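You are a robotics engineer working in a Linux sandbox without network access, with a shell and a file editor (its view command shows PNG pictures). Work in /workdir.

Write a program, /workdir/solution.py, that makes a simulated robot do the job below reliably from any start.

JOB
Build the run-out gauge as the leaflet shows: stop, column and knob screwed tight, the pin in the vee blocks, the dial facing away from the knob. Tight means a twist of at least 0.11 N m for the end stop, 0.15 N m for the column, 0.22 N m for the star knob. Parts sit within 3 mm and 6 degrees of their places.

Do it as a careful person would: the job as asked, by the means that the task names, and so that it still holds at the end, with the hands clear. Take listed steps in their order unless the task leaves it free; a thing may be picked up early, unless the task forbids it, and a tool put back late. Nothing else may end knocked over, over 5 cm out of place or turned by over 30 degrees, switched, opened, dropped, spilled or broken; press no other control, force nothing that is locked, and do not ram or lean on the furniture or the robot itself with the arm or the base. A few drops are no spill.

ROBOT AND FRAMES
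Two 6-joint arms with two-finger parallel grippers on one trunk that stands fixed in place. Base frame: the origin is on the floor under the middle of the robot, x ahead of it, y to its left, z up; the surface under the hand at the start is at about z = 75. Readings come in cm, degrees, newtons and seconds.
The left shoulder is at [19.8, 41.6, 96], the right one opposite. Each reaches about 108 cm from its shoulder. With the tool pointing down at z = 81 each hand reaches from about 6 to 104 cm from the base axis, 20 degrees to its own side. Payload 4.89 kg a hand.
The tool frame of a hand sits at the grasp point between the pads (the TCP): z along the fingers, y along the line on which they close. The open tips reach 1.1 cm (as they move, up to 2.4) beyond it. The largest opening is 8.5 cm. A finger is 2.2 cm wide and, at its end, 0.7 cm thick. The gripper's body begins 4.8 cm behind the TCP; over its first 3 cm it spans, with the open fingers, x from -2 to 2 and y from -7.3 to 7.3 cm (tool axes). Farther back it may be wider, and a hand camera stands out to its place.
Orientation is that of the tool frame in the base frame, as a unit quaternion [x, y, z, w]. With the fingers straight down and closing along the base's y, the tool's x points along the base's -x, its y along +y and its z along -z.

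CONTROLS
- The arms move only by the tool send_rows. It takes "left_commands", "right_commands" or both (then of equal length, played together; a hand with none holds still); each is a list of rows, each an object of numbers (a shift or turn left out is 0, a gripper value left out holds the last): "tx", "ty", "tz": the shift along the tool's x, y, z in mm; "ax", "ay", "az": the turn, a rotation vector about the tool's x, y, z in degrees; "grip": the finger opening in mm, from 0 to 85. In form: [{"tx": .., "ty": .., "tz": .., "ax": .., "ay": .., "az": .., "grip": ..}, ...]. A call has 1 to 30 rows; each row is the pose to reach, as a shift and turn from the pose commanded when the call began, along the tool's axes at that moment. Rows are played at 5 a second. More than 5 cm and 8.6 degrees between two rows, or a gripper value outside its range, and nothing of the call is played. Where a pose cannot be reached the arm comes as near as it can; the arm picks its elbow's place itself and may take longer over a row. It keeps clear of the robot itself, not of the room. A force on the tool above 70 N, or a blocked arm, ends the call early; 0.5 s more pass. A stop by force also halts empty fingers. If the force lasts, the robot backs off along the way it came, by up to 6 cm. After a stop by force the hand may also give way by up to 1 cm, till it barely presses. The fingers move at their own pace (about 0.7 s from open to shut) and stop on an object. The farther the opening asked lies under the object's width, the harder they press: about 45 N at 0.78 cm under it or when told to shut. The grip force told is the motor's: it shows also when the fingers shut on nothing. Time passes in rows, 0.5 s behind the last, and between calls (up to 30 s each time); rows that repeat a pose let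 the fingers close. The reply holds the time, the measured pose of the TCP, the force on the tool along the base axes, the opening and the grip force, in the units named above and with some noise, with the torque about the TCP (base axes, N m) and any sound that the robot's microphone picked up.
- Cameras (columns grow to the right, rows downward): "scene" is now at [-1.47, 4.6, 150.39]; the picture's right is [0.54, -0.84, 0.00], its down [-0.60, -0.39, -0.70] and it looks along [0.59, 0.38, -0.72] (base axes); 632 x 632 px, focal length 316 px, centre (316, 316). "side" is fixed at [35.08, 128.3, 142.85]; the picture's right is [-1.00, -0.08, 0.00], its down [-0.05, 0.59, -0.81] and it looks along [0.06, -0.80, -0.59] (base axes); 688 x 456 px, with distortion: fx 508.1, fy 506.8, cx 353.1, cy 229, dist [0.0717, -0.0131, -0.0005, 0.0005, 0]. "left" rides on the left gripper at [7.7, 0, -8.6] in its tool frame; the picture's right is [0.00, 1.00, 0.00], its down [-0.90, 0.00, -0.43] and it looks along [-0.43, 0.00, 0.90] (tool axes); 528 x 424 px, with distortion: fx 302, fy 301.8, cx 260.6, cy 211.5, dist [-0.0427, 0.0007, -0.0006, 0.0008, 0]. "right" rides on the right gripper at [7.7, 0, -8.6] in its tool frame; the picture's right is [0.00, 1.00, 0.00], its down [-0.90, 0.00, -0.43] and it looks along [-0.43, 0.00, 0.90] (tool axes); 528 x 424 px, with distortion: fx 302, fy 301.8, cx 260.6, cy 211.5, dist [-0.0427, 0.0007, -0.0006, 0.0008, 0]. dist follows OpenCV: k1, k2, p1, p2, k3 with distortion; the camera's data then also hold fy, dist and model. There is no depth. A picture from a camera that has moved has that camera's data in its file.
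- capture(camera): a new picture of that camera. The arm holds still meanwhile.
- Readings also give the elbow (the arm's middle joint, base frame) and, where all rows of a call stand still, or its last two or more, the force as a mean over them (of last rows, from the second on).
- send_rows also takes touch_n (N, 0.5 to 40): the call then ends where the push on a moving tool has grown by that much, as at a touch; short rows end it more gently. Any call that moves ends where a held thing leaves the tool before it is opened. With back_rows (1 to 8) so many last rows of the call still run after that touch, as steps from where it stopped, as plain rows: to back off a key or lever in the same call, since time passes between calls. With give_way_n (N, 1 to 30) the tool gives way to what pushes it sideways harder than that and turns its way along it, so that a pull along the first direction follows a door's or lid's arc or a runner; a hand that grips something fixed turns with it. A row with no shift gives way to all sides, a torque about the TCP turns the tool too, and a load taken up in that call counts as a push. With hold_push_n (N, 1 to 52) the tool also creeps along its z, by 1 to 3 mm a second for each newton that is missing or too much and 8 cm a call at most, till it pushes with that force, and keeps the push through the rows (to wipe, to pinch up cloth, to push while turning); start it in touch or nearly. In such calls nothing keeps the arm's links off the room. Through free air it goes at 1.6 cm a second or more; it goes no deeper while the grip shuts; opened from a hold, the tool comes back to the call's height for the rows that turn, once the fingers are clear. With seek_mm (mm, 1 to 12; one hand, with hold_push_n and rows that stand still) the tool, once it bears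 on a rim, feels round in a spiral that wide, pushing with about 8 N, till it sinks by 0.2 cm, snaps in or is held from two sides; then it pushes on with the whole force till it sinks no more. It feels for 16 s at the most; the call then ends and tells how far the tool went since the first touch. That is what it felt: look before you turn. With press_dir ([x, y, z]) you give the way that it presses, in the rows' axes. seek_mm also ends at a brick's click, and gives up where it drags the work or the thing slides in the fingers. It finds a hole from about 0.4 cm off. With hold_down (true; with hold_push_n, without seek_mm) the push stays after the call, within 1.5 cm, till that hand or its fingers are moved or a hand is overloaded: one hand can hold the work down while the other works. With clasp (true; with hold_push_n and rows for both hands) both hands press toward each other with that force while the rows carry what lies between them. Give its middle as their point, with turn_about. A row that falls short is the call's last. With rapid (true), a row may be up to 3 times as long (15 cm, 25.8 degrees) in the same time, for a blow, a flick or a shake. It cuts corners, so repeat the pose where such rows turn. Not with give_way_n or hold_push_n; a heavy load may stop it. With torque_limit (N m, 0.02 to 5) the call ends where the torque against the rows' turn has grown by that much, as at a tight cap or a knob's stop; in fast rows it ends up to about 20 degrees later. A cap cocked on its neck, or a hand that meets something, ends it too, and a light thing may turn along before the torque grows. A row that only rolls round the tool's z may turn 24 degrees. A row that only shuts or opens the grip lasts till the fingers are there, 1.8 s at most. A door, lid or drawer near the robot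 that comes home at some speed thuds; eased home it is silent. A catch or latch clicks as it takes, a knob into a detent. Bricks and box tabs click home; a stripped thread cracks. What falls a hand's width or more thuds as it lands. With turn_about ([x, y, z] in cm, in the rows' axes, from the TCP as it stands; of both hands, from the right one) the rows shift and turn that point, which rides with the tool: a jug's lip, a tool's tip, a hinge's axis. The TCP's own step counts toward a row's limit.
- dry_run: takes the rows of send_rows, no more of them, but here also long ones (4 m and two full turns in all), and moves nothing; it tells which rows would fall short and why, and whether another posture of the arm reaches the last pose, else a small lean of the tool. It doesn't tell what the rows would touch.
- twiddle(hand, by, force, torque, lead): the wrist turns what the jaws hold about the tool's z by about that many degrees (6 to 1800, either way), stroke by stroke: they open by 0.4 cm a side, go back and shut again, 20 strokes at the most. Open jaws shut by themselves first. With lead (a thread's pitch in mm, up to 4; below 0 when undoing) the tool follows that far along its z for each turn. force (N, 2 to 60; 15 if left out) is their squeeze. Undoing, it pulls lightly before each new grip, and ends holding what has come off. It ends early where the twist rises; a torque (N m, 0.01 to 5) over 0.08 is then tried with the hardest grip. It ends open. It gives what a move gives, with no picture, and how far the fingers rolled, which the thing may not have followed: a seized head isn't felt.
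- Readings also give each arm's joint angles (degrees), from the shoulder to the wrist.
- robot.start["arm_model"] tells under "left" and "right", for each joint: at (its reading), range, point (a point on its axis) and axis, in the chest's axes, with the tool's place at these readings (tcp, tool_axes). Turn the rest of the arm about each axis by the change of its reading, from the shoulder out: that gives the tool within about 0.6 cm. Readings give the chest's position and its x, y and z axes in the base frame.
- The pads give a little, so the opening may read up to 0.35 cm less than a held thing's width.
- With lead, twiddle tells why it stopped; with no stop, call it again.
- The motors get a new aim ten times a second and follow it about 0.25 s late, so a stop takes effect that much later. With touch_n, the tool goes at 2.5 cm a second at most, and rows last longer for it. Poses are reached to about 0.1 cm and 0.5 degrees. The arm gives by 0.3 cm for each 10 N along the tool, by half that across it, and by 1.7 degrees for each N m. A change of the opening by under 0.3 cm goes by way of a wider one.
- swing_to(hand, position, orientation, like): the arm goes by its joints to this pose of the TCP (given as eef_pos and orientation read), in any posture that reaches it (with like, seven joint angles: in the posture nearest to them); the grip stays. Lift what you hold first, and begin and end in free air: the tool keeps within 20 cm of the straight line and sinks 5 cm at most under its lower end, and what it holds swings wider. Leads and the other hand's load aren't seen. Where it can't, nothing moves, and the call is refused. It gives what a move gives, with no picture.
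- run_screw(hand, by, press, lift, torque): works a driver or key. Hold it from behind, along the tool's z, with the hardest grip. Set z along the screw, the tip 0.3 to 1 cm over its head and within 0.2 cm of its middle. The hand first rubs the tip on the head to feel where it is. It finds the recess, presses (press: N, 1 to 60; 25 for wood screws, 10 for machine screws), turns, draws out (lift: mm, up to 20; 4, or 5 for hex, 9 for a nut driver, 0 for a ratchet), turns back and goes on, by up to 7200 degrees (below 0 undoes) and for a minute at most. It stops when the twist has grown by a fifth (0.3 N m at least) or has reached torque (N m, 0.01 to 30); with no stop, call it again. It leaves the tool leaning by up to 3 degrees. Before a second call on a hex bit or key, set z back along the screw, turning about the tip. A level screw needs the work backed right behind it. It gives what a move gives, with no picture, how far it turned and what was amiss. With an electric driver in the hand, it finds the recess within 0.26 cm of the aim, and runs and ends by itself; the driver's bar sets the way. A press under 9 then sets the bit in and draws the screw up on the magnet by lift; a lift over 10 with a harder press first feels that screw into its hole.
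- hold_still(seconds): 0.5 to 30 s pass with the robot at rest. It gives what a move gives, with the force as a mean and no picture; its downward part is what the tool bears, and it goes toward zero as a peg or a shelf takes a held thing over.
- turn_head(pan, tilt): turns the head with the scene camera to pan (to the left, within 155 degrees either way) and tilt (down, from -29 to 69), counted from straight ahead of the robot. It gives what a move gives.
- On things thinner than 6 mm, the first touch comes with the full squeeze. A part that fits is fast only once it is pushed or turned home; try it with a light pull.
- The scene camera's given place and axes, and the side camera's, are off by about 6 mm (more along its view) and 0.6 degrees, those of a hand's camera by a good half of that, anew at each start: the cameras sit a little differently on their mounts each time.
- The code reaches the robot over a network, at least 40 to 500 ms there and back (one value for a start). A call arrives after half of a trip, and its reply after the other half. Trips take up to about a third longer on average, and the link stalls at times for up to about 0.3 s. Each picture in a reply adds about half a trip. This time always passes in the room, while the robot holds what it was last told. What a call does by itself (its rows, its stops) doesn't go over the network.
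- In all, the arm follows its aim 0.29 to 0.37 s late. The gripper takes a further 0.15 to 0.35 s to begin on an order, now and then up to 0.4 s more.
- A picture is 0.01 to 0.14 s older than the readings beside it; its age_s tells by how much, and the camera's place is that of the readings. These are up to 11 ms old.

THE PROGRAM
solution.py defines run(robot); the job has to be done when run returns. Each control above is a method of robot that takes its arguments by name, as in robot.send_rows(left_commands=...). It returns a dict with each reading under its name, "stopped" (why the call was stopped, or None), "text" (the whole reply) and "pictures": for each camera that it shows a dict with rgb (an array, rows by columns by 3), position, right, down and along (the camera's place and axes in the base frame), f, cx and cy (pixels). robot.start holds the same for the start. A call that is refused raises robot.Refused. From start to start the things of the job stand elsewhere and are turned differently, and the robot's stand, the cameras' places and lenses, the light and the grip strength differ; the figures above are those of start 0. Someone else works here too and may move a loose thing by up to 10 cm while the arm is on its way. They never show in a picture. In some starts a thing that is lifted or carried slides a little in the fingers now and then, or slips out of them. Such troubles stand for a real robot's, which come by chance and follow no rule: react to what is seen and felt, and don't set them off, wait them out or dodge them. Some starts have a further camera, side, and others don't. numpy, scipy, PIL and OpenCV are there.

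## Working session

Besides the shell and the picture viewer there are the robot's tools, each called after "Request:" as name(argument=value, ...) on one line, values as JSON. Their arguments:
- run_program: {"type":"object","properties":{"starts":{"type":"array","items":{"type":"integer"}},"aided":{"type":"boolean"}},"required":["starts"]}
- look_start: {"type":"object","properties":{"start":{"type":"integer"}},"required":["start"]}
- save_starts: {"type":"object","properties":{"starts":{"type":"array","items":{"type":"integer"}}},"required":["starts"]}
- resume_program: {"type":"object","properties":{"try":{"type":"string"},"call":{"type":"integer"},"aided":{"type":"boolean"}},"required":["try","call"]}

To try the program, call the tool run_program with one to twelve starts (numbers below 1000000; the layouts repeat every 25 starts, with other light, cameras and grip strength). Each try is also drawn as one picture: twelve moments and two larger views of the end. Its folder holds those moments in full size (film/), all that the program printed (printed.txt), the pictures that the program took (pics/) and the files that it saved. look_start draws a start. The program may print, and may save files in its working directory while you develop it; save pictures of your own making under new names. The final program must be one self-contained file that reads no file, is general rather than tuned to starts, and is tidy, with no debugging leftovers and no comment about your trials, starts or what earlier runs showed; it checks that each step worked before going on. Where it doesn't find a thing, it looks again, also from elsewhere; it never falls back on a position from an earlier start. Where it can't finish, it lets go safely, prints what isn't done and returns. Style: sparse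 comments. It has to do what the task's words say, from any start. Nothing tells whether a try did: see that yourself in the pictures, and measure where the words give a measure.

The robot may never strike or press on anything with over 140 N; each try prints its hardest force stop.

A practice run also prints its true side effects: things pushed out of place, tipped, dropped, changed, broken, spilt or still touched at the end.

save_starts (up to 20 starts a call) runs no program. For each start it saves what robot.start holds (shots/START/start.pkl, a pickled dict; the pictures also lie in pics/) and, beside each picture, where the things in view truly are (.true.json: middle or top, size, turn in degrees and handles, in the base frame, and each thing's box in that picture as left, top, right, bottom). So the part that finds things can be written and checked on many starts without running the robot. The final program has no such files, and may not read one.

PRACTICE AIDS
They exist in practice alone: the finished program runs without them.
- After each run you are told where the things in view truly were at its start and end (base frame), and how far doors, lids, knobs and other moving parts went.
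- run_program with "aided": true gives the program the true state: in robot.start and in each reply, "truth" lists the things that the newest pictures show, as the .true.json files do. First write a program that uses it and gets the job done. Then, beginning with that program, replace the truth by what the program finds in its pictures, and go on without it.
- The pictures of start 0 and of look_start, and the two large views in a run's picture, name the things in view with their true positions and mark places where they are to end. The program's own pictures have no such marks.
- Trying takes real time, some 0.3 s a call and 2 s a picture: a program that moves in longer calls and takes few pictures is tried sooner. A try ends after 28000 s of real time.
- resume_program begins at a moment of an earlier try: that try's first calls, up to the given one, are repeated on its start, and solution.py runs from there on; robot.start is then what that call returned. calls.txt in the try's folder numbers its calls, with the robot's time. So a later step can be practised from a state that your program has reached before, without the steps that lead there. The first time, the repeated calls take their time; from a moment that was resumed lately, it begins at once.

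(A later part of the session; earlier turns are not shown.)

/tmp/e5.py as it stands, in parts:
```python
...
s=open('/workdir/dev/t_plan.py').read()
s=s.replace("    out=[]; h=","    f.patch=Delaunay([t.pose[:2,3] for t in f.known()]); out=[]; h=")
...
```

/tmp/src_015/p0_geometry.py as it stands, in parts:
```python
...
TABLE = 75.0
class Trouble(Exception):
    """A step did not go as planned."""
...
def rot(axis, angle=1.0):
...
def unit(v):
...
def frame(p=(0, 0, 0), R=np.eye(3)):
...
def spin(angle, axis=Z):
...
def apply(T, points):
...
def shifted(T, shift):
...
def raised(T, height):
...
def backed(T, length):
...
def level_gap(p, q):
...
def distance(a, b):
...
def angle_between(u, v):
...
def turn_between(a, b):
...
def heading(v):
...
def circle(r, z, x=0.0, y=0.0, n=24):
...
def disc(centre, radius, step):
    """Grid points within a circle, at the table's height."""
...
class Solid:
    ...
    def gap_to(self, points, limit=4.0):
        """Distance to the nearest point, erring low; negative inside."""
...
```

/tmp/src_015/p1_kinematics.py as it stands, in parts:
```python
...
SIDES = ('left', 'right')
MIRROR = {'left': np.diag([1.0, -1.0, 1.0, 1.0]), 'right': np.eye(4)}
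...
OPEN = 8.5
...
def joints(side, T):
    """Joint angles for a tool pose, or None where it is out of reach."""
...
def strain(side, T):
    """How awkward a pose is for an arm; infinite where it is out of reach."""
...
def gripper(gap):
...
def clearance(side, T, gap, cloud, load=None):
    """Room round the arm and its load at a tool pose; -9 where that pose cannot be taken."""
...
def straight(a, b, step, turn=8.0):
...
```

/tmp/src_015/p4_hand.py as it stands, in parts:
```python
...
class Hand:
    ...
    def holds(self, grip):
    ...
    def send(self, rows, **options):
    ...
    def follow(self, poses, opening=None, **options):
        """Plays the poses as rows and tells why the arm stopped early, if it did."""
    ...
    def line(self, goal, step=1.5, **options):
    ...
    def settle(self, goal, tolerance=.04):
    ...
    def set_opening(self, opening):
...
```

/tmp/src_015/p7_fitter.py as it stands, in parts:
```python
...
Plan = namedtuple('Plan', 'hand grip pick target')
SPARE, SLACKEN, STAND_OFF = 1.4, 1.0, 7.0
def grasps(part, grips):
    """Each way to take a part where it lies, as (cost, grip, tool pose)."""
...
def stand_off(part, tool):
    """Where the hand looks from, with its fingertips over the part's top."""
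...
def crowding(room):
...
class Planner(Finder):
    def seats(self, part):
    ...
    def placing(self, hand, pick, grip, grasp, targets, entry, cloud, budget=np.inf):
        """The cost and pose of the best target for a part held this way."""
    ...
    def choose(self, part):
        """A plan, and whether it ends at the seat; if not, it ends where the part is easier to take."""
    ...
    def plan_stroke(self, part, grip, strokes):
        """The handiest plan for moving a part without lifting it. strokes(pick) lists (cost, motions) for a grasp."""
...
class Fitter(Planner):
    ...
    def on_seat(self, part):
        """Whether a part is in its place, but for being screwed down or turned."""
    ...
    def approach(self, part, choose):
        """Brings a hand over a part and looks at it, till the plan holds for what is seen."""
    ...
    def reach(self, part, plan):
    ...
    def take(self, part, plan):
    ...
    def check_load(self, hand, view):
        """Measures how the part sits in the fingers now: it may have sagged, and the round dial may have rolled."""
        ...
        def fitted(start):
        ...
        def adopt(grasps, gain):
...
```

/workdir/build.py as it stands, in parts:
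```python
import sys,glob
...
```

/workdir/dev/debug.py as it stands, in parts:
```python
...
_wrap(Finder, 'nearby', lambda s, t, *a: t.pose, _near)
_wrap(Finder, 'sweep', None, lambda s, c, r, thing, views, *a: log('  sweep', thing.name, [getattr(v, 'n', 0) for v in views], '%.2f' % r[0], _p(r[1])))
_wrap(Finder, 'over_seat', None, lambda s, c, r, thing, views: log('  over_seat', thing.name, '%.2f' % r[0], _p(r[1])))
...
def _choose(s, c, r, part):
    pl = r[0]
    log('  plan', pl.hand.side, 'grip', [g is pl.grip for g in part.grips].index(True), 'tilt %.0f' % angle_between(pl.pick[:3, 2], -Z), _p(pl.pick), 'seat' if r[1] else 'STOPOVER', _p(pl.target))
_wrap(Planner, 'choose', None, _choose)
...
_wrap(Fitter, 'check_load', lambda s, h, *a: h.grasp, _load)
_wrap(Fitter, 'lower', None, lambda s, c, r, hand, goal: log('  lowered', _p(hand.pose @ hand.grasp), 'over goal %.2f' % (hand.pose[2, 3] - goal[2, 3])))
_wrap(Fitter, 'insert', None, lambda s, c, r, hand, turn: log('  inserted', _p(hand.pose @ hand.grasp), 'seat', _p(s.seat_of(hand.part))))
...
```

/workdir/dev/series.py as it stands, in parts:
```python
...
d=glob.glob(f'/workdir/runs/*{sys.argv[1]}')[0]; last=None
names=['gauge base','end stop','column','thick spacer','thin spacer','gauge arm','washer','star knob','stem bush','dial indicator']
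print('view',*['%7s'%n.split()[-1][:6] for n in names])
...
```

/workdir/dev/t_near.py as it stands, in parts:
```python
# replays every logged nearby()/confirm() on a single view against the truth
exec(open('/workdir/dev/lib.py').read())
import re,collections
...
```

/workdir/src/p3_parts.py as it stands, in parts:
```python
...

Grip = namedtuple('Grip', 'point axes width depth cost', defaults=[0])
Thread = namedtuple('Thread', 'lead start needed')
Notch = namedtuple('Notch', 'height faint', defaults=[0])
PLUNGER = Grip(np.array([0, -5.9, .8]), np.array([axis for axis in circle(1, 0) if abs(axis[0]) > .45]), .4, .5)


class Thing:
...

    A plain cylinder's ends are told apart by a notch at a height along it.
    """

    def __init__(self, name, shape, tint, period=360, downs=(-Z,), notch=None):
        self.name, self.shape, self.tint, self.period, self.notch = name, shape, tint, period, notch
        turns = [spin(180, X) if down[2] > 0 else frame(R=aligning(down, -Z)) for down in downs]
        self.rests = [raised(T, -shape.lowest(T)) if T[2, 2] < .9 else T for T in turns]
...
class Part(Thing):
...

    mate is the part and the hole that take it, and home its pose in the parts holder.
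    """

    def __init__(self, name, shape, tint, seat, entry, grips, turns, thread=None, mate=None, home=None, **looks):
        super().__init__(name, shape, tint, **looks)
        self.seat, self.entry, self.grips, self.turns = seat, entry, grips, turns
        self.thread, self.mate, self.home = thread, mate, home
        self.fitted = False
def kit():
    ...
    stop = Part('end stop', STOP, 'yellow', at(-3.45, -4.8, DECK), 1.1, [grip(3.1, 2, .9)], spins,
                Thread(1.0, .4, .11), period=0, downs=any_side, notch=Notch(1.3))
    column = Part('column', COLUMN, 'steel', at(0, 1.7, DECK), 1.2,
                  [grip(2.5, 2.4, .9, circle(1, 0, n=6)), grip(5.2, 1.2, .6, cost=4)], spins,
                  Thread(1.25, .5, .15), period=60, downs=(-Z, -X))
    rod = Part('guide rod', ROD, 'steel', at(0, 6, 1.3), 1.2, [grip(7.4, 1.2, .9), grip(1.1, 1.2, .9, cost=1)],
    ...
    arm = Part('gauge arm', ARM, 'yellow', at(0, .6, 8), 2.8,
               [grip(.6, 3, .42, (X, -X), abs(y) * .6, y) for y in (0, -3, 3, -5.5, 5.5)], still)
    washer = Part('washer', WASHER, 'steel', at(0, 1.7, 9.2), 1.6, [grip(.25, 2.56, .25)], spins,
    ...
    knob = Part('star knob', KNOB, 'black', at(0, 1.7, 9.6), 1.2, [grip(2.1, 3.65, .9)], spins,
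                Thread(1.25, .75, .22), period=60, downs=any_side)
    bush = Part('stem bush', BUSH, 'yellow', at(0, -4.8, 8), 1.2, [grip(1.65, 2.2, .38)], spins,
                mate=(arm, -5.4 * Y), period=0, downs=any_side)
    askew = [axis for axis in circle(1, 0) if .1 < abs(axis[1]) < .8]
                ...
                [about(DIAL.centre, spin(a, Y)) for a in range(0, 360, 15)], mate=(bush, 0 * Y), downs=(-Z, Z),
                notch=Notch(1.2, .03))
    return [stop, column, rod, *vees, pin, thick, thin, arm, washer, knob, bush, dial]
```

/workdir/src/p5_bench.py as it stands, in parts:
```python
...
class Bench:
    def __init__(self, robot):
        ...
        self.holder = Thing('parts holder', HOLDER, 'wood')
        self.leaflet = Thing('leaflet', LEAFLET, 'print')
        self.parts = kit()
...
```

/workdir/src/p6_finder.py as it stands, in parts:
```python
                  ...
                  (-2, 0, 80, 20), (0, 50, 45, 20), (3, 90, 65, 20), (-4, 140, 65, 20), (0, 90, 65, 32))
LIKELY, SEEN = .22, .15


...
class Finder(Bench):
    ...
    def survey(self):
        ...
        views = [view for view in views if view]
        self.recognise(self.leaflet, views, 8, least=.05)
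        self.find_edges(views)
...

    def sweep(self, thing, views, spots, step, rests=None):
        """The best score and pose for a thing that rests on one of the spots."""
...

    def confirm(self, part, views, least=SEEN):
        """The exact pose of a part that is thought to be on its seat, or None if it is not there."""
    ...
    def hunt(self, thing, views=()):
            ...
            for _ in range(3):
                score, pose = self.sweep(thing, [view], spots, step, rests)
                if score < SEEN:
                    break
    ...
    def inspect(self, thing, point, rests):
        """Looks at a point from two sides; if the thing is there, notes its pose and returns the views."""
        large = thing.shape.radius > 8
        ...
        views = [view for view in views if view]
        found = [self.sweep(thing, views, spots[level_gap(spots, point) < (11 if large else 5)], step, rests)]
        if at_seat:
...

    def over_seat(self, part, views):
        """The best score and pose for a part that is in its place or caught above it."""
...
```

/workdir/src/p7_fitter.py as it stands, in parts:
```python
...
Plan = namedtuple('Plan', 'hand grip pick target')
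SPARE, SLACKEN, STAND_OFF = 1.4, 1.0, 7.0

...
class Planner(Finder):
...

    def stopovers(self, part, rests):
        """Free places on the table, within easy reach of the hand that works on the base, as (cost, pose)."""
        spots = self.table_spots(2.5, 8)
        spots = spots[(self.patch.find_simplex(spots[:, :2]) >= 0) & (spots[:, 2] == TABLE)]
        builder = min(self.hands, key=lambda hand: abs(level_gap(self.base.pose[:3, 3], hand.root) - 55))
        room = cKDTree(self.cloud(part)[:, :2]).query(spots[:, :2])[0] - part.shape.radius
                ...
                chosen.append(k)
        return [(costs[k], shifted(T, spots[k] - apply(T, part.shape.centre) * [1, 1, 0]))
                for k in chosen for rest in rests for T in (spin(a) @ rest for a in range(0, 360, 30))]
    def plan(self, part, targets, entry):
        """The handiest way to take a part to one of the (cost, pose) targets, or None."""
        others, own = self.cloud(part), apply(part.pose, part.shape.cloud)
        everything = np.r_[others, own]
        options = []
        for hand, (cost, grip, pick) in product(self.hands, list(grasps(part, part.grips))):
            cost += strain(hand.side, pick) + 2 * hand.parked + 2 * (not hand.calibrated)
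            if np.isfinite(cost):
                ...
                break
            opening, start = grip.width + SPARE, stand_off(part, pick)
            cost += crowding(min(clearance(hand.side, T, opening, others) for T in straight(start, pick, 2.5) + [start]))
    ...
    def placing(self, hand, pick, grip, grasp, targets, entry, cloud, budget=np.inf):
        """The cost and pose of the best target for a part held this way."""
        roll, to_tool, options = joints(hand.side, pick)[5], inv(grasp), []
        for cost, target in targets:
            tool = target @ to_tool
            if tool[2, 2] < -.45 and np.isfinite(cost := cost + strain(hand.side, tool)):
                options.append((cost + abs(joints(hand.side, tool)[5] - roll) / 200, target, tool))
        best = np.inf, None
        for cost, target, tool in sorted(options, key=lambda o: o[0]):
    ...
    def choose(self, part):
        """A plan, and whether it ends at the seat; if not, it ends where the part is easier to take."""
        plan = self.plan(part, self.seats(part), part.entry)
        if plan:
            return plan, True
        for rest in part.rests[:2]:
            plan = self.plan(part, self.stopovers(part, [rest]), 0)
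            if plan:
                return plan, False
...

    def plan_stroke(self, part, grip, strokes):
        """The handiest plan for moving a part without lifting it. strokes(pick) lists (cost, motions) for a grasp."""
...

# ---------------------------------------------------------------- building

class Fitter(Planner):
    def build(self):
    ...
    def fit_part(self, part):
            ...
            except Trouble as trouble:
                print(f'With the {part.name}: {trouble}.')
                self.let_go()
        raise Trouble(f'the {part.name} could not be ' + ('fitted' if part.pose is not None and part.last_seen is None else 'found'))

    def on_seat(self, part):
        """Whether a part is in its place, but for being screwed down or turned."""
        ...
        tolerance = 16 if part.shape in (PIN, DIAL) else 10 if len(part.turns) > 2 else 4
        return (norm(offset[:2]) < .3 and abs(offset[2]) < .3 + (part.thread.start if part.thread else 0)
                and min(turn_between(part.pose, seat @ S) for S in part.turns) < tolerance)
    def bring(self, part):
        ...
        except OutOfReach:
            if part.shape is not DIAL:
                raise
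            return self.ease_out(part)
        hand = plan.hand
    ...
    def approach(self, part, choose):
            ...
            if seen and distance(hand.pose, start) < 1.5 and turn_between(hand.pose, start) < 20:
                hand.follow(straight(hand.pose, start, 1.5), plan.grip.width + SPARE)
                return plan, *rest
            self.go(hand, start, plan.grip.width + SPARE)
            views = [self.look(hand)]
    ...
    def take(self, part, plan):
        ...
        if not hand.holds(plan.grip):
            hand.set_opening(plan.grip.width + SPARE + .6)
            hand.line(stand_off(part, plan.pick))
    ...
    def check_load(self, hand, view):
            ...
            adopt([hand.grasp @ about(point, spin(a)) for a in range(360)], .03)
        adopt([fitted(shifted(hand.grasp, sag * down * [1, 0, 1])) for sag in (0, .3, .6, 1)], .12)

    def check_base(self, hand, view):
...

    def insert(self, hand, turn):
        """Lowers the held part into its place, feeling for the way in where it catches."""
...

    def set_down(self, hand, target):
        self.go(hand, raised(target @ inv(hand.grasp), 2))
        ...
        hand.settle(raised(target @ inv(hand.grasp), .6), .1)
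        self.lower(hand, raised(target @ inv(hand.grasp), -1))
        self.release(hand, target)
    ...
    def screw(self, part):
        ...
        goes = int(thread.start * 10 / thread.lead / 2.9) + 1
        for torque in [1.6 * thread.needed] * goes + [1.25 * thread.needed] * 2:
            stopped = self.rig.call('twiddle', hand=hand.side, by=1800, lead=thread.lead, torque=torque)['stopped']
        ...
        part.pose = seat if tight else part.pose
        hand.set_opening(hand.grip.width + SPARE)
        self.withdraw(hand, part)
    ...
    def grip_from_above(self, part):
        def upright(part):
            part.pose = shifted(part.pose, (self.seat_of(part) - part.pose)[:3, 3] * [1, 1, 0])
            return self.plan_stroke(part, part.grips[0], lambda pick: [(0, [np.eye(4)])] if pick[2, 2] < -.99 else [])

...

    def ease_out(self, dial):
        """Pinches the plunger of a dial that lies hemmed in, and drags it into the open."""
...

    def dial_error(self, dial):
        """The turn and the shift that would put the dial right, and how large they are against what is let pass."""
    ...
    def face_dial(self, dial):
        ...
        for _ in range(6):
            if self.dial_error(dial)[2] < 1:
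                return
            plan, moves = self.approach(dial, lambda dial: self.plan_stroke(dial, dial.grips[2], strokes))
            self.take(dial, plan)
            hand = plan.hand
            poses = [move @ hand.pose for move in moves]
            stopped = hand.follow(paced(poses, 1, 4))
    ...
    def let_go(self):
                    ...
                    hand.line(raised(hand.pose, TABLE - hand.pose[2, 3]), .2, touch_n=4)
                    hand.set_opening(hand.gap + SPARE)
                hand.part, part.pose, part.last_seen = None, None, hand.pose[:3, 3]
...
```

```bash
cd /workdir && rm -rf /tmp/src_016 && cp -r src /tmp/src_016 && cat > /tmp/e1.py <<'EOF'
import sys; sys.path.insert(0,'dev')
from ed import *
# --- parts
sub(P,"""Grip = namedtuple('Grip', 'point axes width depth cost', defaults=[0])
Thread = namedtuple('Thread', 'lead start needed')
Notch = namedtuple('Notch', 'height faint', defaults=[0])
PLUNGER = Grip(np.array([0, -5.9, .8]), np.array([axis for axis in circle(1, 0) if abs(axis[0]) > .45]), .4, .5)

""","""Thread = namedtuple('Thread', 'lead start needed aim')
Notch = namedtuple('Notch', 'height faint', defaults=[0])
SURE, LIKELY, SEEN = .42, .22, .15


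class Grip(namedtuple('Grip', 'point axes width depth cost spare', defaults=[0, 1.4])):
    \"\"\"The fingers close on the point along one of the axes, with their tips up to depth beyond it.\"\"\"

    @property
    def opening(self):
        return min(self.width + self.spare, OPEN)


PLUNGER = Grip(np.array([0, -5.9, .8]), np.array([axis for axis in circle(1, 0) if abs(axis[0]) > .45]), .4, .5)

""")
sub(P,"""    A plain cylinder's ends are told apart by a notch at a height along it.
""","""    A plain cylinder's ends are told apart by a notch at a height along it. least is the lowest score to trust.
""")
sub(P,"""downs=(-Z,), notch=None):
        self.name, self.shape, self.tint, self.period, self.notch = name, shape, tint, period, notch
""","""downs=(-Z,), notch=None, least=SEEN):
        self.name, self.shape, self.tint = name, shape, tint
        self.period, self.notch, self.least = period, notch, least
""")
sub(P,"Thread(1.0, .4, .11)","Thread(1.0, .4, .11, .18)")
sub(P,"Thread(1.25, .5, .15)","Thread(1.25, .5, .15, .4)")
sub(P,"Thread(1.25, .75, .22)","Thread(1.25, .75, .22, .35)")
sub(P,"for y in (0, -3, 3, -5.5, 5.5)], still)","for y in (0, -3, 3, -5.5, 5.5)], still, least=SURE)")
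sub(P,"notch=Notch(1.2, .03))","notch=Notch(1.2, .03), least=LIKELY)")
sub(B,"Thing('leaflet', LEAFLET, 'print')","Thing('leaflet', LEAFLET, 'print', least=.05)")
# --- finder
sub(F,"LIKELY, SEEN = .22, .15\n","")
sub(F,"self.recognise(self.leaflet, views, 8, least=.05)","self.recognise(self.leaflet, views, 8)")
between(F,"    def sweep(","    def confirm(",'''    def sweep(self, thing, views, spots, step, rests):
        """Likely poses, as (score, pose), for a thing that rests on one of the spots."""
        sights, found = self.sights(views, thing), []
        for rest in rests:
            near = promising(sights, thing.shape, thing.tint, rest, spots)
            found += search(sights, thing.shape, thing.tint, thing.headings(rest), near, step, keep=4)
        return [f for f in found if not self.clashes(thing, f[1], *self.loose())]

    def nearby(self, thing, views, radius):
        """The best score and pose, in any heading, close to where a thing is thought to be."""
        step, rests = max(.25, radius / 12), thing.headings(raised(thing.pose, -TABLE))
        rests = rests[-1:] + rests[:2] if thing is self.leaflet else rests
        spots, sights = disc(apply(thing.pose, thing.shape.centre), radius, step), self.sights(views, thing)
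        barred = {t for t in self.known() if t is self.base or t.name == thing.name} - set(self.clashes(thing, thing.pose))
        found = search(sights, thing.shape, thing.tint, rests, spots, step, keep=4)
        pose = best_of(f for f in found if barred.isdisjoint(self.clashes(thing, f[1])))[1]
        return (0 if pose is None else rate(sights, thing.shape, thing.tint, pose, least_seen=.15)[0]), pose

    def recognise(self, thing, views, radius=1.2):
        """Corrects a thing's pose; false if it is not there."""
        score, pose = self.nearby(thing, views, radius)
        if score < SURE and thing in self.parts:
            farther = self.nearby(thing, views, radius + thing.shape.radius)
            score, pose = farther if farther[0] > max(score + .1, 1.5 * LIKELY) else (score, pose)
        if score < thing.least:
            return False
        thing.pose = self.endways(thing, pose, views, thing.pose[:3, 2])
        return True

''')
sub(F,"""                score, pose = self.sweep(thing, [view], spots, step, rests)
""","""                score, pose = best_of(self.sweep(thing, [view], spots, step, rests))
""")
between(F,"        found = [self.sweep(thing, views, spots[level_gap","    def over_seat(",'''        found = self.sweep(thing, views, spots[level_gap(spots, point) < 11.5], step, rests)
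        if at_seat:
            found.append(self.over_seat(thing, views))
        for score, pose in sorted(found, key=lambda f: -f[0]):
            if score < max(LIKELY, .8 * thing.least):
                break
            rivals = [part for part in self.clashes(thing, pose) if part in self.loose()]
            if not any(part.name == thing.name or self.nearby(part, views, 1)[0] > score for part in rivals):
                for part in rivals:
                    part.pose, part.last_seen = None, part.pose[:3, 3]
                thing.pose, thing.last_seen = self.endways(thing, pose, views, pose[:3, 2]), None
                return views
        return None

''')
sub(F,'''"""Looks at a point from two sides; if the thing is there, notes its pose and returns the views."""''','''"""Looks at a point from two sides; if the thing is thereabouts, notes its pose and returns the views."""''')
# --- planner
sub(T,"SPARE, SLACKEN, STAND_OFF = 1.4, 1.0, 7.0","SLACKEN, STAND_OFF = 1.0, 7.0")
sub(T,"opening, start = grip.width + SPARE, stand_off(part, pick)","opening, start = grip.opening, stand_off(part, pick)")
between(T,"    def plan_stroke(","\n\n# ---------------------------------------------------------------- building",'''    def plan_stroke(self, part, grips, strokes):
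        """The handiest plan for moving a part without lifting it. strokes(pick) lists (cost, motions) for a grasp."""
        others, own, options = self.cloud(part), apply(part.pose, part.shape.cloud), []
        for hand, (cost, grip, pick) in product(self.hands, list(grasps(part, grips))):
            if np.isinf(strain(hand.side, pick)) or gripper(grip.opening).gap_to(apply(inv(pick), own)) < .1:
                continue
            room = min(clearance(hand.side, T, grip.opening, others) for T in (stand_off(part, pick), backed(pick, 2.5), pick))
            cost += 2 * hand.parked + turn_between(hand.pose, pick) / 100 + crowding(room)
            for extra, moves in strokes(pick) if np.isfinite(cost) else ():
                poses = [move @ pick for move in moves]
                extra += max(strain(hand.side, T) for T in poses)
                if np.isfinite(extra) and (abs(np.diff([joints(hand.side, T)[5] for T in poses])) < 90).all():
                    options.append((cost + extra, Plan(hand, grip, pick, moves[-1] @ part.pose), moves))
        best, chosen = np.inf, None
        for cost, (hand, grip, pick, target), moves in sorted(options, key=lambda o: o[0]):
            if cost > best:
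                break
            poses, start = [move @ pick for move in moves] + [stand_off(part, moves[-1] @ pick)], stand_off(part, pick)
            cost += crowding(min(clearance(hand.side, T, grip.opening, others) for T in poses))
            if cost < best and (distance(hand.pose, start) < 2 or self.way(hand, start, grip.opening)):
                best, chosen = cost, (Plan(hand, grip, pick, target), moves)
        if chosen is None:
            raise Trouble('there is no room to work on it')
        return chosen

    def plan_drag(self, part):
        """A plan to pinch a part, if need be askew, and drag it toward where it is easier to take."""
        R, centre = part.pose[:3, :3], apply(part.pose, part.shape.centre)
        turns = [R.T @ rot(Z, a) @ R for a in (-45, -25, 25, 45)]
        pinches = [grip._replace(axes=np.vstack([grip.axes @ S for S in turns]), spare=4) for grip in part.grips]
        cloud, table, pulls = self.cloud(part), self.free_table(), []
        goal = min(self.stopovers(part, part.rests[:1]), key=lambda s: s[0], default=(0, self.base.pose))[1][:3, 3]
        for way in circle(1, 0, n=12):
            moves = [frame(k * way) for k in range(9)]
            rooms = [part.shape.gap_to(apply(inv(move @ part.pose), cloud)) for move in moves]
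            if min(rooms) > min(rooms[0], .6) - .2 and level_gap(table, centre + 8 * way).min() < 3:
                pulls.append((level_gap(centre + 8 * way, goal) / 2 - rooms[-1], moves))
        return self.plan_stroke(part, pinches + [PLUNGER] * (part.shape is DIAL), lambda pick: pulls)
''')
sub(T,"""        spots = self.table_spots(2.5, 8)
        spots = spots[(self.patch.find_simplex(spots[:, :2]) >= 0) & (spots[:, 2] == TABLE)]
        builder""","""        spots = self.free_table()
        spots = spots[self.patch.find_simplex(spots[:, :2]) >= 0]
        builder""")
sub(T,"""    def stopovers(self""","""    def free_table(self):
        spots = self.table_spots(2.5, 8)
        return spots[spots[:, 2] == TABLE]

    def stopovers(self""")
# --- fitter
sub(T,"""                print(f'With the {part.name}: {trouble}.')
                self.let_go()
""","""                print(f'With the {part.name}: {trouble}.')
                self.let_go()
                if part.pose is not None and not self.on_seat(part):
                    part.last_seen = part.pose[:3, 3]
""")
sub(T,"""        return (norm(offset[:2]) < .3 and abs""","""        return (norm(offset[:2]) < (.9 if part.mate else .3) and abs""")
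sub(T,"""            if part.shape is not DIAL:
                raise
            return self.ease_out(part)""","""            return self.ease_out(part)""")
sub(T,"hand.follow(straight(hand.pose, start, 1.5), plan.grip.width + SPARE)","hand.follow(straight(hand.pose, start, 1.5), plan.grip.opening)")
sub(T,"self.go(hand, start, plan.grip.width + SPARE)","self.go(hand, start, plan.grip.opening)")
sub(T,"hand.set_opening(plan.grip.width + SPARE + .6)","hand.set_opening(plan.grip.opening + .6)")
sub(T,"""        adopt([fitted(shifted(hand.grasp, sag * down * [1, 0, 1])) for sag in (0, .3, .6, 1)], .12)
""","""        slips = [sag * down for sag in (0, .3, .6, 1)] + [aside * np.cross(down, Y) for aside in (-.5, -.25, .25, .5)]
        adopt([fitted(shifted(hand.grasp, slip * [1, 0, 1])) for slip in slips], .12)
""")
between(T,"    def insert(self","    def set_down(",'''    def check_mate(self, mate, view):
        """Measures the part that is to take the held one, since the arm can swivel."""
        sights = self.sights([view], mate)
        poses = refine(sights, mate.shape, mate.pose, sigma=(.05, .05, 1)), sharpen(sights, mate.shape, mate.tint, mate.pose, .6, 0)
        near, far = (rate(sights, mate.shape, mate.tint, T, least_seen=.15)[0] for T in poses)
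        mate.pose = poses[1] if far > max(near + .1, LIKELY) else poses[0]

    def insert(self, hand, turn):
        """Takes the held part over its place, checks what may have shifted and lowers it in."""
        part = hand.part
        rest, allowed = (part.thread.start, .3) if part.thread else (0, .45)

        def goal():
            return raised(self.seat_of(part) @ turn @ inv(hand.grasp), rest)

        for _ in range(3):
            self.go(hand, raised(goal(), part.entry - rest + 2.3))
            view = self.look(hand)
            self.check_load(hand, view)
            if not self.check_base(hand, view):
                continue
            if part.mate:
                self.check_mate(part.mate[0], view)
            hand.settle(raised(goal(), part.entry - rest + .4))
            short = self.feel_in(hand, goal()[2, 3], .2 if part.thread else allowed)
            if -.45 < short < allowed:
                return
            stopped = hand.line(raised(hand.pose, part.entry - rest - short + 1), .4)
            if stopped:
                raise Trouble(stopped)
        raise Trouble('it would not go in')

    def feel_in(self, hand, height, near):
        """Lowers the held part, feeling for the way in where it catches. Returns how far the tool stays over the height."""
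        part, push = hand.part, dict(hold_push_n=8, press_dir=(-hand.pose[2, :3]).tolist())
        for _ in range(4):
            self.lower(hand, height - 1.3)
            # Feeling round inside the arm would swivel it, so a plain push comes first there.
            if part.mate and hand.pose[2, 3] - height > near:
                hand.send([{}] * 12, **push)
            before = hand.pose[2, 3] - height
            if before < near:
                return before
            hand.send([{}] * 3, seek_mm=2 if part.mate and before < part.entry - .6 else 4, **push)
            short = hand.pose[2, 3] - height
            if short < .2 or short > before - .15:
                break
        return short

    def lower(self, hand, height):
        """Goes straight down till something bears, or to this height."""
        hand.line(raised(hand.pose, min(height - hand.pose[2, 3], 0)), .13, touch_n=3.5)
        if not hand.holds(hand.grip):
            raise Trouble('it is no longer held right')

''')
sub(T,"self.lower(hand, raised(target @ inv(hand.grasp), -1))","self.lower(hand, (target @ inv(hand.grasp))[2, 3] - 1.3)")
sub(T,"[1.6 * thread.needed] * goes","[thread.aim] * goes")
sub(T,"hand.set_opening(hand.grip.width + SPARE)","hand.set_opening(hand.grip.opening)")
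sub(T,"self.plan_stroke(part, part.grips[0], lambda","self.plan_stroke(part, part.grips[:1], lambda")
between(T,"    def ease_out(","    def dial_error(",'''    def ease_out(self, part):
        """Drags a part that lies too far off or hemmed in into the open."""
        plan, moves = self.approach(part, self.plan_drag)
        hand = plan.hand
        self.reach(part, plan)
        hand.set_opening(0)
        hand.line(moves[-1] @ hand.pose, .4, touch_n=10)
        hand.set_opening(plan.grip.opening + 1)
        hand.line(stand_off(part, hand.pose))
        part.pose, part.last_seen = plan.target, plan.target[:3, 3]

''')
sub(T,"""            if self.dial_error(dial)[2] < 1:
                return
""","""            if self.dial_error(dial)[2] < 1:
                bush = dial.mate[0]
                for part in (bush, bush.mate[0]):
                    part.pose = self.base.pose @ part.seat
                return
""")
sub(T,"self.plan_stroke(dial, dial.grips[2], strokes)","self.plan_stroke(dial, dial.grips[2:], strokes)")
sub(T,"hand.set_opening(hand.gap + SPARE)","hand.set_opening(hand.gap + SLACKEN)")
# --- debug
D='/workdir/dev/debug.py'
sub(D,"""log('  sweep', thing.name, [getattr(v, 'n', 0) for v in views], '%.2f' % r[0], _p(r[1])))""","""log('  sweep', thing.name, [getattr(v, 'n', 0) for v in views], ['%.2f %s' % (a, _p(b)) for a, b in sorted(r, key=lambda f: -f[0])[:3]]))""")
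sub(D,"""lambda s, c, r, hand, goal: log('  lowered', _p(hand.pose @ hand.grasp), 'over goal %.2f' % (hand.pose[2, 3] - goal[2, 3])))""","""lambda s, c, r, hand, h: log('  lowered', _p(hand.pose @ hand.grasp), 'short %.2f' % (hand.pose[2, 3] - h - 1.3)))
_wrap(Fitter, 'feel_in', None, lambda s, c, r, *a: log('  felt %.2f' % r))
_wrap(Fitter, 'check_mate', lambda s, m, v: m.pose, lambda s, c, r, m, v: log('  mate', _p(c), '->', _p(m.pose), _truth(m.name, apply(m.pose, m.shape.centre))))""")
EOF
python3 /tmp/e1.py && grep -n "SPARE" src/*.py; python3 build.py dev/debug.py && python3 -c "import solution" && rm -f log.txt; grep -n "def confirm" -A12 src/p6_finder.py
```

```text
1970 lines
167:    def confirm(self, part, views, least=SEEN):
168-        """The exact pose of a part that is thought to be on its seat, or None if it is not there."""
169-        sights, centre = self.sights(views, part), apply(part.pose, part.shape.centre)
170-        poses = [about(centre, spin(a)) @ part.pose for a in (range(-30, 31, 6) if part.period in (60, 360) else [0])]
171-        pose = max(poses, key=lambda T: rate(sights, part.shape, part.tint, T, slack=.15)[0])
172-        pose = refine(sights, part.shape, pose, sigma=(.1, .1, 5))
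173-        if rate(sights, part.shape, part.tint, pose, least_seen=.15)[0] < (LIKELY if part.shape is DIAL else least):
174-            return None
175-        return self.endways(part, pose, views, pose[:3, 2]) if part.shape is DIAL else pose
176-
177-    def endways(self, thing, pose, views, direction):
178-        """The pose of a lying cylinder, pointing this way unless its notch shows at the other end."""
179-        if thing.notch is None or abs(pose[2, 2]) > .5:
```

```bash
cd /workdir && python3 - <<'EOF'
import sys; sys.path.insert(0,'dev')
from ed import *
sub(F,"""        found = search(sights, thing.shape, thing.tint, rests, spots, step, keep=4)
        pose = best_of""","""        pose = refine(sights, thing.shape, thing.pose)
        found = [(rate(sights, thing.shape, thing.tint, pose)[0], pose)] + search(sights, thing.shape, thing.tint, rests, spots, step, 4)
        pose = best_of""")
EOF
cat > dev/sim.py <<'EOF'
# offline stand-in for planning tests
exec(open('/workdir/dev/lib.py').read())
class R: start={}
class FH(Hand):
    pose=None; gap=8.5
def layout(s):
    TL=truth(s)
    for x in glob.glob(f'runs/*_start{s}/truth.pkl'):
        for t in pickle.load(open(x,'rb')):
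            if not any(o['name']==t['name'] and norm(np.subtract(o['centre'],t['centre']))<1 for o in TL): TL.append(t)
    if not any(t['name']=='leaflet' for t in TL): return None
    f=Fitter(R); f.hands=[FH(f.rig,h) for h in SIDES]; f.out=[]
    for h in f.hands: h.pose=MIRROR[h.side]@PARKED@MIRROR[h.side]; h.parked=True; h.calibrated=True
    for th,n in ((f.base,'gauge base'),(f.holder,'parts holder'),(f.leaflet,'leaflet')): th.pose=[tpose(t) for t in TL if t['name']==n][0]
    L=f.leaflet.pose; f.edges=[(-L[:3,1],-L[:3,1]@L[:3,3]+50),(L[:3,0],L[:3,0]@L[:3,3]+43)]
    for t in TL:
        p=next((p for p in f.parts if p.name==t['name'] and p.pose is None),None)
        if p: p.pose=tpose(t)
        if p and p.shape is PIN: p.pose=p.pose@spin(90)
    f.patch=Delaunay([t.pose[:2,3] for t in f.known()])
    def trav(h,T,op=None):
        w=f.way(h,T,op)
        if w is None: return False
        for o in f.hands:
            if o is not h and not o.parked:
                P=MIRROR[o.side]@PARKED@MIRROR[o.side]
                if f.way(o,P) is None: f.out.append('NOPARK')
                o.pose=P; o.parked=True
        h.pose=T; h.parked=False
        if op: h.gap=op
        return True
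    f.travel=trav; f.look=lambda h:True
    return f
tilt=lambda T:round(angle_between(T[:3,2],-Z))
def bring(f,p,tries=6):
    """returns list of step descriptions, ending with OK or FAIL"""
    out=[]
    for k in range(tries):
        try: plan,seat=f.choose(p)
        except OutOfReach:
            try: pl,mv=f.plan_drag(p)
            except Trouble: return out+['FAIL']
            out.append('drag %s%d'%(pl.hand.side[0],tilt(pl.pick))); p.pose=pl.target; continue
        h=plan.hand; G=inv(plan.pick)@p.pose; tool=plan.target@inv(G)
        if not f.travel(h,stand_off(p,plan.pick),plan.grip.opening): out.append('NOWAY1')
        h.pose=raised(plan.pick,6.5 if p.shape is ROD else 2); h.part,h.grasp,h.gap=p,G,plan.grip.width
        if not f.travel(h,raised(tool,(p.entry if seat else 0)+2.3)): out.append('NOWAY2')
        h.part=None; p.pose=plan.target; h.pose=stand_off(p,tool)
        gi=[i for i,g in enumerate(p.grips) if g is plan.grip][0]
        out.append('%s g%d %d>%d'%(h.side[0],gi,tilt(plan.pick),tilt(tool))+('' if seat else ' rest%d'%np.argmin([angle_between(r[2,:3],plan.target[2,:3]) for r in p.rests])))
        if seat: return out+['OK']
    return out+['LOOP']
EOF
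cat > dev/t_plan.py <<'EOF'
exec(open('/workdir/dev/sim.py').read())
for s in map(int,sys.argv[1:]):
    f=layout(s); t0=time.time()
    if f is None: print(s,'no leaflet'); continue
    for p in f.parts:
        if p.pose is not None:
            o=bring(f,p)
            if len(o)>2 or o[-1]!='OK': f.out.append(p.name+': '+', '.join(o))
        p.pose=f.seat_of(p)
    print(s,' | '.join(f.out),'%.0fs'%(time.time()-t0),flush=True)
EOF
cat > dev/t_rests.py <<'EOF'
exec(open('/workdir/dev/sim.py').read())
for s in map(int,sys.argv[1:]):
    f=layout(s); rng=np.random.default_rng(s)
    if f is None: continue
    for p in f.parts:
        for k,rest in enumerate(p.rests):
            spots=f.table_spots(1,3); spots=spots[(spots[:,2]==TABLE)&(level_gap(spots,f.base.pose[:3,3])<24)]
            while True:
                p.pose=frame(spots[rng.integers(len(spots))])@spin(rng.uniform(0,360))@rest
                if p.shape.gap_to(apply(inv(p.pose),f.cloud(p)))>.5: break
            t0=time.time(); at=p.pose[:2,3]; room=p.shape.gap_to(apply(inv(p.pose),f.cloud(p))); o=bring(f,p)
            print(s,p.name,'rest',k,at,'room %.1f'%room,', '.join(o),'%.0fs'%(time.time()-t0),flush=True)
        p.pose=f.seat_of(p)
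EOF
(python3 dev/t_plan.py 21 8 > /tmp/tp.txt 2>&1 ; python3 dev/t_rests.py 0 9 > /tmp/tr0.txt 2>&1) & python3 dev/t_rests.py 3 17 > /tmp/tr1.txt 2>&1; wait; cat /tmp/tp.txt; cat /tmp/tr0.txt /tmp/tr1.txt | grep -v "rest 0.*OK"
```

```text
Still running in the background as job /tmp/bash_jobs.1000/c46bf9003286 (pid 28897).
```

```bash
cat /tmp/tp.txt; cat /tmp/tr0.txt /tmp/tr1.txt | grep -v "rest 0.*OK"
```

```text
21 no leaflet
8 dial indicator: drag l45, l g0 15>15 rest0, l g0 45>45, OK 34s
0 end stop rest 1 [56.48 67.71] room 1.5 l g0 45>45, OK 1s
0 end stop rest 2 [27.84 49.7 ] room 0.9 drag l30, drag r0, drag l0, drag l0, drag l0, drag l0, LOOP 301s
0 column rest 1 [39.27 33.29] room 1.2 l g1 45>45, OK 1s
0 guide rod rest 1 [29.18 59.66] room 4.0 l g1 45>45, OK 1s
0 vee block rest 1 [48.24 60.99] room 1.5 drag l0, l g0 30>60, OK 3s
0 vee block rest 1 [40.34 35.25] room 2.1 l g0 0>0 rest1, l g0 30>60, OK 5s
0 thick spacer rest 1 [41.44 38.22] room 2.1 l g0 45>45, OK 2s
0 thin spacer rest 1 [23.87 50.84] room 4.0 l g0 30>30 rest1, l g0 30>60, OK 2s
0 star knob rest 1 [26.63 43.74] room 4.0 l g0 45>45, OK 1s
0 star knob rest 2 [29.15 58.66] room 4.0 l g0 45>45 rest1, l g0 45>45, OK 14s
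0 stem bush rest 1 [37.46 67.37] room 4.0 l g0 60>30, OK 3s
3 end stop rest 1 [78.34 21.47] room 3.5 l g0 45>45, OK 4s
3 end stop rest 2 [56.41 -5.87] room 1.9 drag l0, drag l0, drag l0, drag l0, drag l0, drag l0, LOOP 309s
3 column rest 1 [69.2   6.83] room 1.0 r g1 0>0 rest1, r g1 0>0 rest1, r g1 0>0 rest1, r g1 0>0 rest1, r g1 0>0 rest1, r g1 0>0 rest1, LOOP 5s
3 guide rod rest 1 [90.45 -6.92] room 3.5 r g1 45>45, OK 5s
3 vee block rest 1 [ 70.75 -22.82] room 1.2 r g0 30>60, OK 1s
3 vee block rest 1 [ 81.16 -18.74] room 4.0 r g0 30>60, OK 1s
3 thick spacer rest 1 [77.15 17.16] room 4.0 r g0 45>45, OK 1s
3 thin spacer rest 1 [ 86.44 -11.38] room 4.0 r g0 45>45, OK 1s
3 star knob rest 1 [92.83 15.15] room 4.0 l g0 45>45, OK 1s
3 star knob rest 2 [57.6  -1.56] room 4.0 l g0 45>45 rest1, l g0 30>60, OK 27s
3 stem bush rest 1 [91.05 -4.77] room 1.6 drag r15, r g0 0>0 rest1, l g0 45>45, OK 21s
3 stem bush rest 2 [86.66 11.29] room 4.0 l g0 60>30 rest1, r g0 45>45 rest0, r g0 0>0, OK 53s
3 dial indicator rest 1 [57.89 -7.21] room 4.0 r g0 45>45, OK 1s
17 end stop rest 1 [62.4  -8.68] room 4.0 r g0 30>60, OK 1s
```

```bash
cd /workdir && kill -- -$(cat /tmp/bash_jobs.1000/c46bf9003286/pid); python3 - <<'EOF'
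import sys; sys.path.insert(0,'dev')
from ed import *
sub(P,"""    mate is the part and the hole that take it, and home its pose in the parts holder.
""","""    mate is the part and the hole that take it, home its pose in the parts holder, and foot a grip to turn it over by.
""")
sub(P,"thread=None, mate=None, home=None, **looks):","thread=None, mate=None, home=None, foot=None, **looks):")
sub(P,"self.thread, self.mate, self.home = thread, mate, home","self.thread, self.mate, self.home, self.foot = thread, mate, home, foot")
sub(P,"Thread(1.0, .4, .11, .18), period=0,","Thread(1.0, .4, .11, .18), foot=grip(1.1, 2, .9), period=0,")
sub(P,"Thread(1.25, .75, .22, .35), period=60,","Thread(1.25, .75, .22, .35), foot=grip(.6, 1.7, .7), period=60,")
sub(P,"mate=(arm, -5.4 * Y), period=0,","mate=(arm, -5.4 * Y), foot=grip(.5, 1.38, .55), period=0,")
between(T,"        return [(costs[k], shifted(T, spots[k]","        others, own = self.cloud(part), apply",'''        poses = [(k, spin(a) @ rest) for k in chosen for rest in rests for a in range(0, 360, 30)]
        # A lying part is stood up most easily with its top toward the shoulder.
        return [(costs[k] + 3 - 3 * unit((builder.root - spots[k]) * [1, 1, 0]) @ T[:3, :3] @ part.seat[2, :3],
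                 shifted(T, spots[k] - apply(T, part.shape.centre) * [1, 1, 0])) for k, T in poses]

    def plan(self, part, grips, targets, entry):
        """The handiest way to take a part to one of the (cost, pose) targets, or None."""
''')
sub(T,"list(grasps(part, part.grips))):\n            cost += strain","list(grasps(part, grips))):\n            cost += strain")
sub(T,"plan = self.plan(part, self.seats(part), part.entry)","plan = self.plan(part, part.grips, self.seats(part), part.entry)")
sub(T,"""        for rest in part.rests[:2]:
            plan = self.plan(part, self.stopovers(part, [rest]), 0)
""","""        grips = [part.foot] if part.foot and part.pose[2, 2] < -.9 else []
        for rest in part.rests[:2]:
            plan = self.plan(part, grips + part.grips, self.stopovers(part, [rest]), 0)
""")
sub(T,"""        turns = [R.T @ rot(Z, a) @ R for a in (-45, -25, 25, 45)]
        pinches = [grip._replace(axes=np.vstack([grip.axes @ S for S in turns]), spare=4) for grip in part.grips]
""","""        turns = [R.T @ rot(Z, a) @ R for a in (-45, -30, 0, 30, 45)]
        pinches = [grip._replace(axes=np.unique(np.vstack([grip.axes @ S for S in turns]).round(5), axis=0), spare=4)
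                   for grip in part.grips]
""")
sub(T,"moves = [frame(k * way) for k in range(9)]","moves = [frame(k * way) for k in range(0, 9, 2)]")
sub('/workdir/dev/sim.py',"gi=[i for i,g in enumerate(p.grips) if g is plan.grip][0]","gi=[i for i,g in enumerate(p.grips+[p.foot]) if g is plan.grip][0]")
sub('/workdir/dev/sim.py',"tries=6","tries=4")
sub('/workdir/dev/debug.py',"for g in part.grips].index(True)","for g in part.grips + [part.foot]].index(True)")
sub('/workdir/dev/t_rests.py',"for k,rest in enumerate(p.rests):","for k,rest in list(enumerate(p.rests))[1:]:")
EOF
ls shots runs/*start21/ | head -40; (timeout 500 python3 dev/t_rests.py 0 9 2 > /tmp/tr0.txt 2>&1) & timeout 500 python3 dev/t_rests.py 3 17 5 > /tmp/tr1.txt 2>&1; wait; cat /tmp/tr0.txt /tmp/tr1.txt | cut -c1-130 | awk -F, 'NF>2 || !/OK/'
```

```text
runs/015_start21/:
calls.txt
film
film.png
log.txt
pics
printed.txt
solution.py
v001.pkl
v002.pkl
v003.pkl
v004.pkl
v005.pkl
v006.pkl
v007.pkl
v008.pkl
v009.pkl
v010.pkl
v011.pkl
v012.pkl
v013.pkl
v014.pkl
v015.pkl
v016.pkl
v017.pkl
v018.pkl
v019.pkl
v020.pkl
v021.pkl
v022.pkl
v023.pkl
v024.pkl
v025.pkl
v026.pkl
v027.pkl
v028.pkl
v029.pkl
v030.pkl
v031.pkl
v032.pkl
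0 end stop rest 1 [30.55 41.6 ] room 4.0 r g0 0>0 rest1, r g0 45>45, OK 9s
0 end stop rest 2 [56.48 67.71] room 4.0 drag l0, drag l0, drag l0, drag l0, LOOP 139s
0 vee block rest 1 [29.18 59.66] room 4.0 l g0 15>15 rest1, l g0 0>0 rest1, l g0 0>0 rest1, l g0 0>0 rest1, LOOP 4s
0 star knob rest 1 [29.59 42.63] room 4.0 r g0 0>0 rest1, r g0 45>45, OK 7s
0 star knob rest 2 [40.34 35.25] room 4.0 r g1 45>45 rest1, r g0 45>45, OK 37s
0 stem bush rest 2 [28.66 44.67] room 4.0 drag r30, drag l30, drag l0, drag l0, LOOP 125s
0 dial indicator rest 1 [41.44 38.22] room 1.2 r g0 0>0 rest1, r g0 30>60, OK 16s
9 end stop rest 1 [ 69.99 -21.68] room 0.5 FAIL 3s
3 end stop rest 2 [56.41 -5.87] room 1.9 drag l0, drag l0, drag l0, drag l0, LOOP 236s
3 vee block rest 1 [90.75 14.34] room 2.4 l g0 15>15 rest1, l g0 45>45, OK 4s
3 vee block rest 1 [90.45 -6.92] room 2.2 r g0 15>15 rest1, r g0 45>45, OK 11s
3 star knob rest 1 [62.5 -0.6] room 1.6 drag l0, l g0 30>60, OK 7s
3 star knob rest 2 [ 81.16 -18.74] room 4.0 drag r0, drag l0, drag l0, r g1 45>45 rest1, LOOP 179s
3 stem bush rest 1 [93.13  9.5 ] room 4.0 l g0 15>15 rest1, l g0 45>45, OK 5s
```

```bash
cd /workdir && python3 - <<'EOF'
import sys; sys.path.insert(0,'dev')
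from ed import *
sub(T,"""        poses = [(k, spin(a) @ rest) for k in chosen for rest in rests for a in range(0, 360, 30)]
""","""        rolls = [rest @ spin(a) for rest in rests for a in range(0, 360 if abs(rest[2, 2]) < .5 else 1, part.period or 15)]
        poses = [(k, spin(a) @ rest) for k in chosen for rest in rolls for a in range(0, 360, 30)]
""")
sub(T,"""        roll, to_tool, options = joints(hand.side, pick)[5], inv(grasp), []
        for cost, target in targets:
            tool = target @ to_tool
            if tool[2, 2] < -.45 and np.isfinite(cost := cost + strain(hand.side, tool)):
                options.append((cost + abs(joints(hand.side, tool)[5] - roll) / 200, target, tool))
""","""        roll, options = joints(hand.side, pick)[5], []
        tools = np.reshape([target for _, target in targets], (-1, 4, 4)) @ inv(grasp)
        for k in np.flatnonzero((tools[:, 2, 2] < -.45) & (abs(tools[:, 2, 1]) < (.6 if entry else .1))):
            (cost, target), tool = targets[k], tools[k]
            if np.isfinite(cost := cost + strain(hand.side, tool)):
                options.append((cost + abs(joints(hand.side, tool)[5] - roll) / 200, target, tool))
""")
EOF
cat > /tmp/t1.py <<'EOF'
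exec(open('/workdir/dev/sim.py').read())
f=layout(0)
for p in f.parts[:3]: p.pose=f.seat_of(p)
p=f.parts[3]
for a in (0,90,180,270):
    p.pose=frame([29.18,59.66,75])@spin(a)@p.rests[1]
    print(a,bring(f,p),p.pose[:3,3],heading(p.pose[:3,2]),heading(f.hands[0].root-p.pose[:3,3]))
    if p.pose[2,2]<.5:
        h=f.hands[0]; others=f.cloud(p); own=apply(p.pose,p.shape.cloud)
        for c,g,T in grasps(p,p.grips):
            if tilt(T)>=30:
                st=stand_off(p,T)
                print(tilt(T),'camup',T[2,0]>0,'along %.1f'%(T[:3,2]@p.pose[:3,2]),'strain %.1f'%strain('left',T),'clr %.1f'%min(clearance('left',P,g.opening,others) for P in straight(st,T,2.5)+[st]),'own %.2f'%gripper(g.opening).gap_to(apply(inv(T),own)), f.placing(h,T,g,inv(T)@p.pose,f.stopovers(p,p.rests[:1]),0,others)[0] if np.isfinite(strain('left',T)) else None)
        break
EOF
python3 /tmp/t1.py
```

```text
0 ['l g0 30>30 rest1', 'l g0 0>0 rest1', 'l g0 0>0 rest1', 'l g0 0>0 rest1', 'LOOP'] [55.56 61.85 75.5 ] -150.0 -158.17191025660853
30 camup False along -0.5 strain 1.7 clr -0.6 own 0.70 11.364669429724827
30 camup True along 0.5 strain 1.5 clr 2.0 own 0.70 inf
45 camup False along -0.7 strain 4.0 clr -2.2 own 0.70 8.88999629290143
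45 camup True along 0.7 strain 3.3 clr -1.2 own 0.70 inf
60 camup False along -0.9 strain 9.0 clr -9.0 own 0.70 6.950132307950324
60 camup True along 0.9 strain 5.8 clr -3.0 own 0.70 inf
30 camup False along 0.5 strain inf clr -9.0 own 0.70 None
30 camup True along -0.5 strain inf clr -9.0 own 0.70 None
45 camup False along 0.7 strain inf clr -9.0 own 0.70 None
45 camup True along -0.7 strain inf clr -9.0 own 0.70 None
60 camup False along 0.9 strain inf clr -9.0 own 0.70 None
60 camup True along -0.9 strain inf clr -9.0 own 0.70 None
```

```bash
cd /workdir && python3 - <<'EOF'
import sys; sys.path.insert(0,'dev')
from ed import *
between(T,"        # A lying part is stood up","    def plan(self",'''        # A lying part is stood up most easily with its top pointing a little past the shoulder.
        askew = [angle_between(unit((builder.root - spots[k]) * [1, 1, 0]), T[:3, :3] @ part.seat[2, :3]) for k, T in poses]
        return [(costs[k] + abs(angle - 55) / 12, shifted(T, spots[k] - apply(T, part.shape.centre) * [1, 1, 0]))
                for (k, T), angle in zip(poses, askew)]

''')
EOF
(timeout 560 python3 dev/t_rests.py 0 9 2 > /tmp/tr0.txt 2>&1) & timeout 560 python3 dev/t_rests.py 3 17 5 > /tmp/tr1.txt 2>&1; wait; cat /tmp/tr0.txt /tmp/tr1.txt | cut -c1-130 | awk -F, 'NF>2 || !/OK/'; cat /tmp/tr0.txt /tmp/tr1.txt | wc -l
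```

```text
0 end stop rest 1 [30.55 41.6 ] room 4.0 r g0 0>0 rest1, r g0 30>60, OK 12s
0 end stop rest 2 [56.48 67.71] room 4.0 drag l0, drag l0, drag l0, drag l0, LOOP 488s
0 vee block rest 1 [29.18 59.66] room 4.0 l g0 15>15 rest1, l g0 45>45, OK 4s
0 star knob rest 1 [29.59 42.63] room 4.0 r g0 0>0 rest1, r g0 30>60, OK 11s
10
```

```bash
cd /workdir && cat /tmp/tr1.txt; cat > /tmp/t1.py <<'EOF'
exec(open('/workdir/dev/sim.py').read())
f=layout(0)
p=f.parts[0]
p.pose=frame([56.48,67.71,75])@p.rests[2]
h=f.hands[0]; others=f.cloud(p); own=apply(p.pose,p.shape.cloud)
t0=time.time(); S=f.stopovers(p,p.rests[1:2]); print(len(S),time.time()-t0)
n=0
for c,g,T in grasps(p,[p.foot]):
    if tilt(T)>=30 and np.isfinite(strain('left',T)):
        st=stand_off(p,T); clr=min(clearance('left',P,g.opening,others) for P in straight(st,T,2.5)+[st])
        if clr>0 and n<25:
            n+=1; t0=time.time()
            print(tilt(T),'camup',T[2,0]>0,'strain %.1f'%strain('left',T),'clr %.1f'%clr,'own %.2f'%gripper(g.opening).gap_to(apply(inv(T),own)), f.placing(h,T,g,inv(T)@p.pose,S,0,others)[0],'%.1fs'%(time.time()-t0))
EOF
python3 /tmp/t1.py
```

```text
3 end stop rest 1 [78.34 21.47] room 3.5 l g0 45>45, OK 2s
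1728 0.1535036563873291
30 camup False strain 2.4 clr 2.7 own 0.71 inf 1.1s
30 camup True strain 2.3 clr 2.4 own 0.71 inf 0.2s
45 camup False strain 4.4 clr 1.3 own 0.71 inf 0.7s
45 camup True strain 4.1 clr 1.9 own 0.71 inf 0.6s
60 camup True strain 6.6 clr 1.2 own 0.71 inf 0.6s
30 camup False strain 3.0 clr 2.4 own 0.70 inf 1.0s
30 camup True strain 2.4 clr 3.1 own 0.70 inf 0.1s
45 camup False strain 5.7 clr 1.3 own 0.70 inf 0.8s
45 camup True strain 4.2 clr 2.9 own 0.70 inf 0.8s
30 camup False strain 5.1 clr 2.5 own 0.73 inf 1.2s
30 camup True strain 3.4 clr 2.5 own 0.73 inf 0.2s
45 camup True strain 5.4 clr 2.4 own 0.73 inf 0.7s
30 camup True strain 5.6 clr 2.5 own 0.70 inf 0.1s
30 camup False strain 4.0 clr 1.7 own 0.71 inf 1.0s
30 camup True strain 2.6 clr 2.9 own 0.71 inf 0.1s
45 camup False strain 6.8 clr 0.0 own 0.71 inf 0.8s
45 camup True strain 4.5 clr 3.0 own 0.71 inf 0.6s
30 camup True strain 2.3 clr 3.6 own 0.70 inf 0.1s
45 camup True strain 4.1 clr 3.3 own 0.70 inf 0.7s
30 camup True strain 2.2 clr 4.0 own 0.70 inf 0.2s
45 camup True strain 4.0 clr 3.6 own 0.70 inf 0.8s
60 camup True strain 6.7 clr 2.5 own 0.70 inf 0.7s
30 camup True strain 2.1 clr 4.0 own 0.71 inf 0.2s
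45 camup True strain 3.8 clr 4.0 own 0.71 inf 0.8s
60 camup True strain 6.5 clr 2.8 own 0.71 inf 0.6s
```

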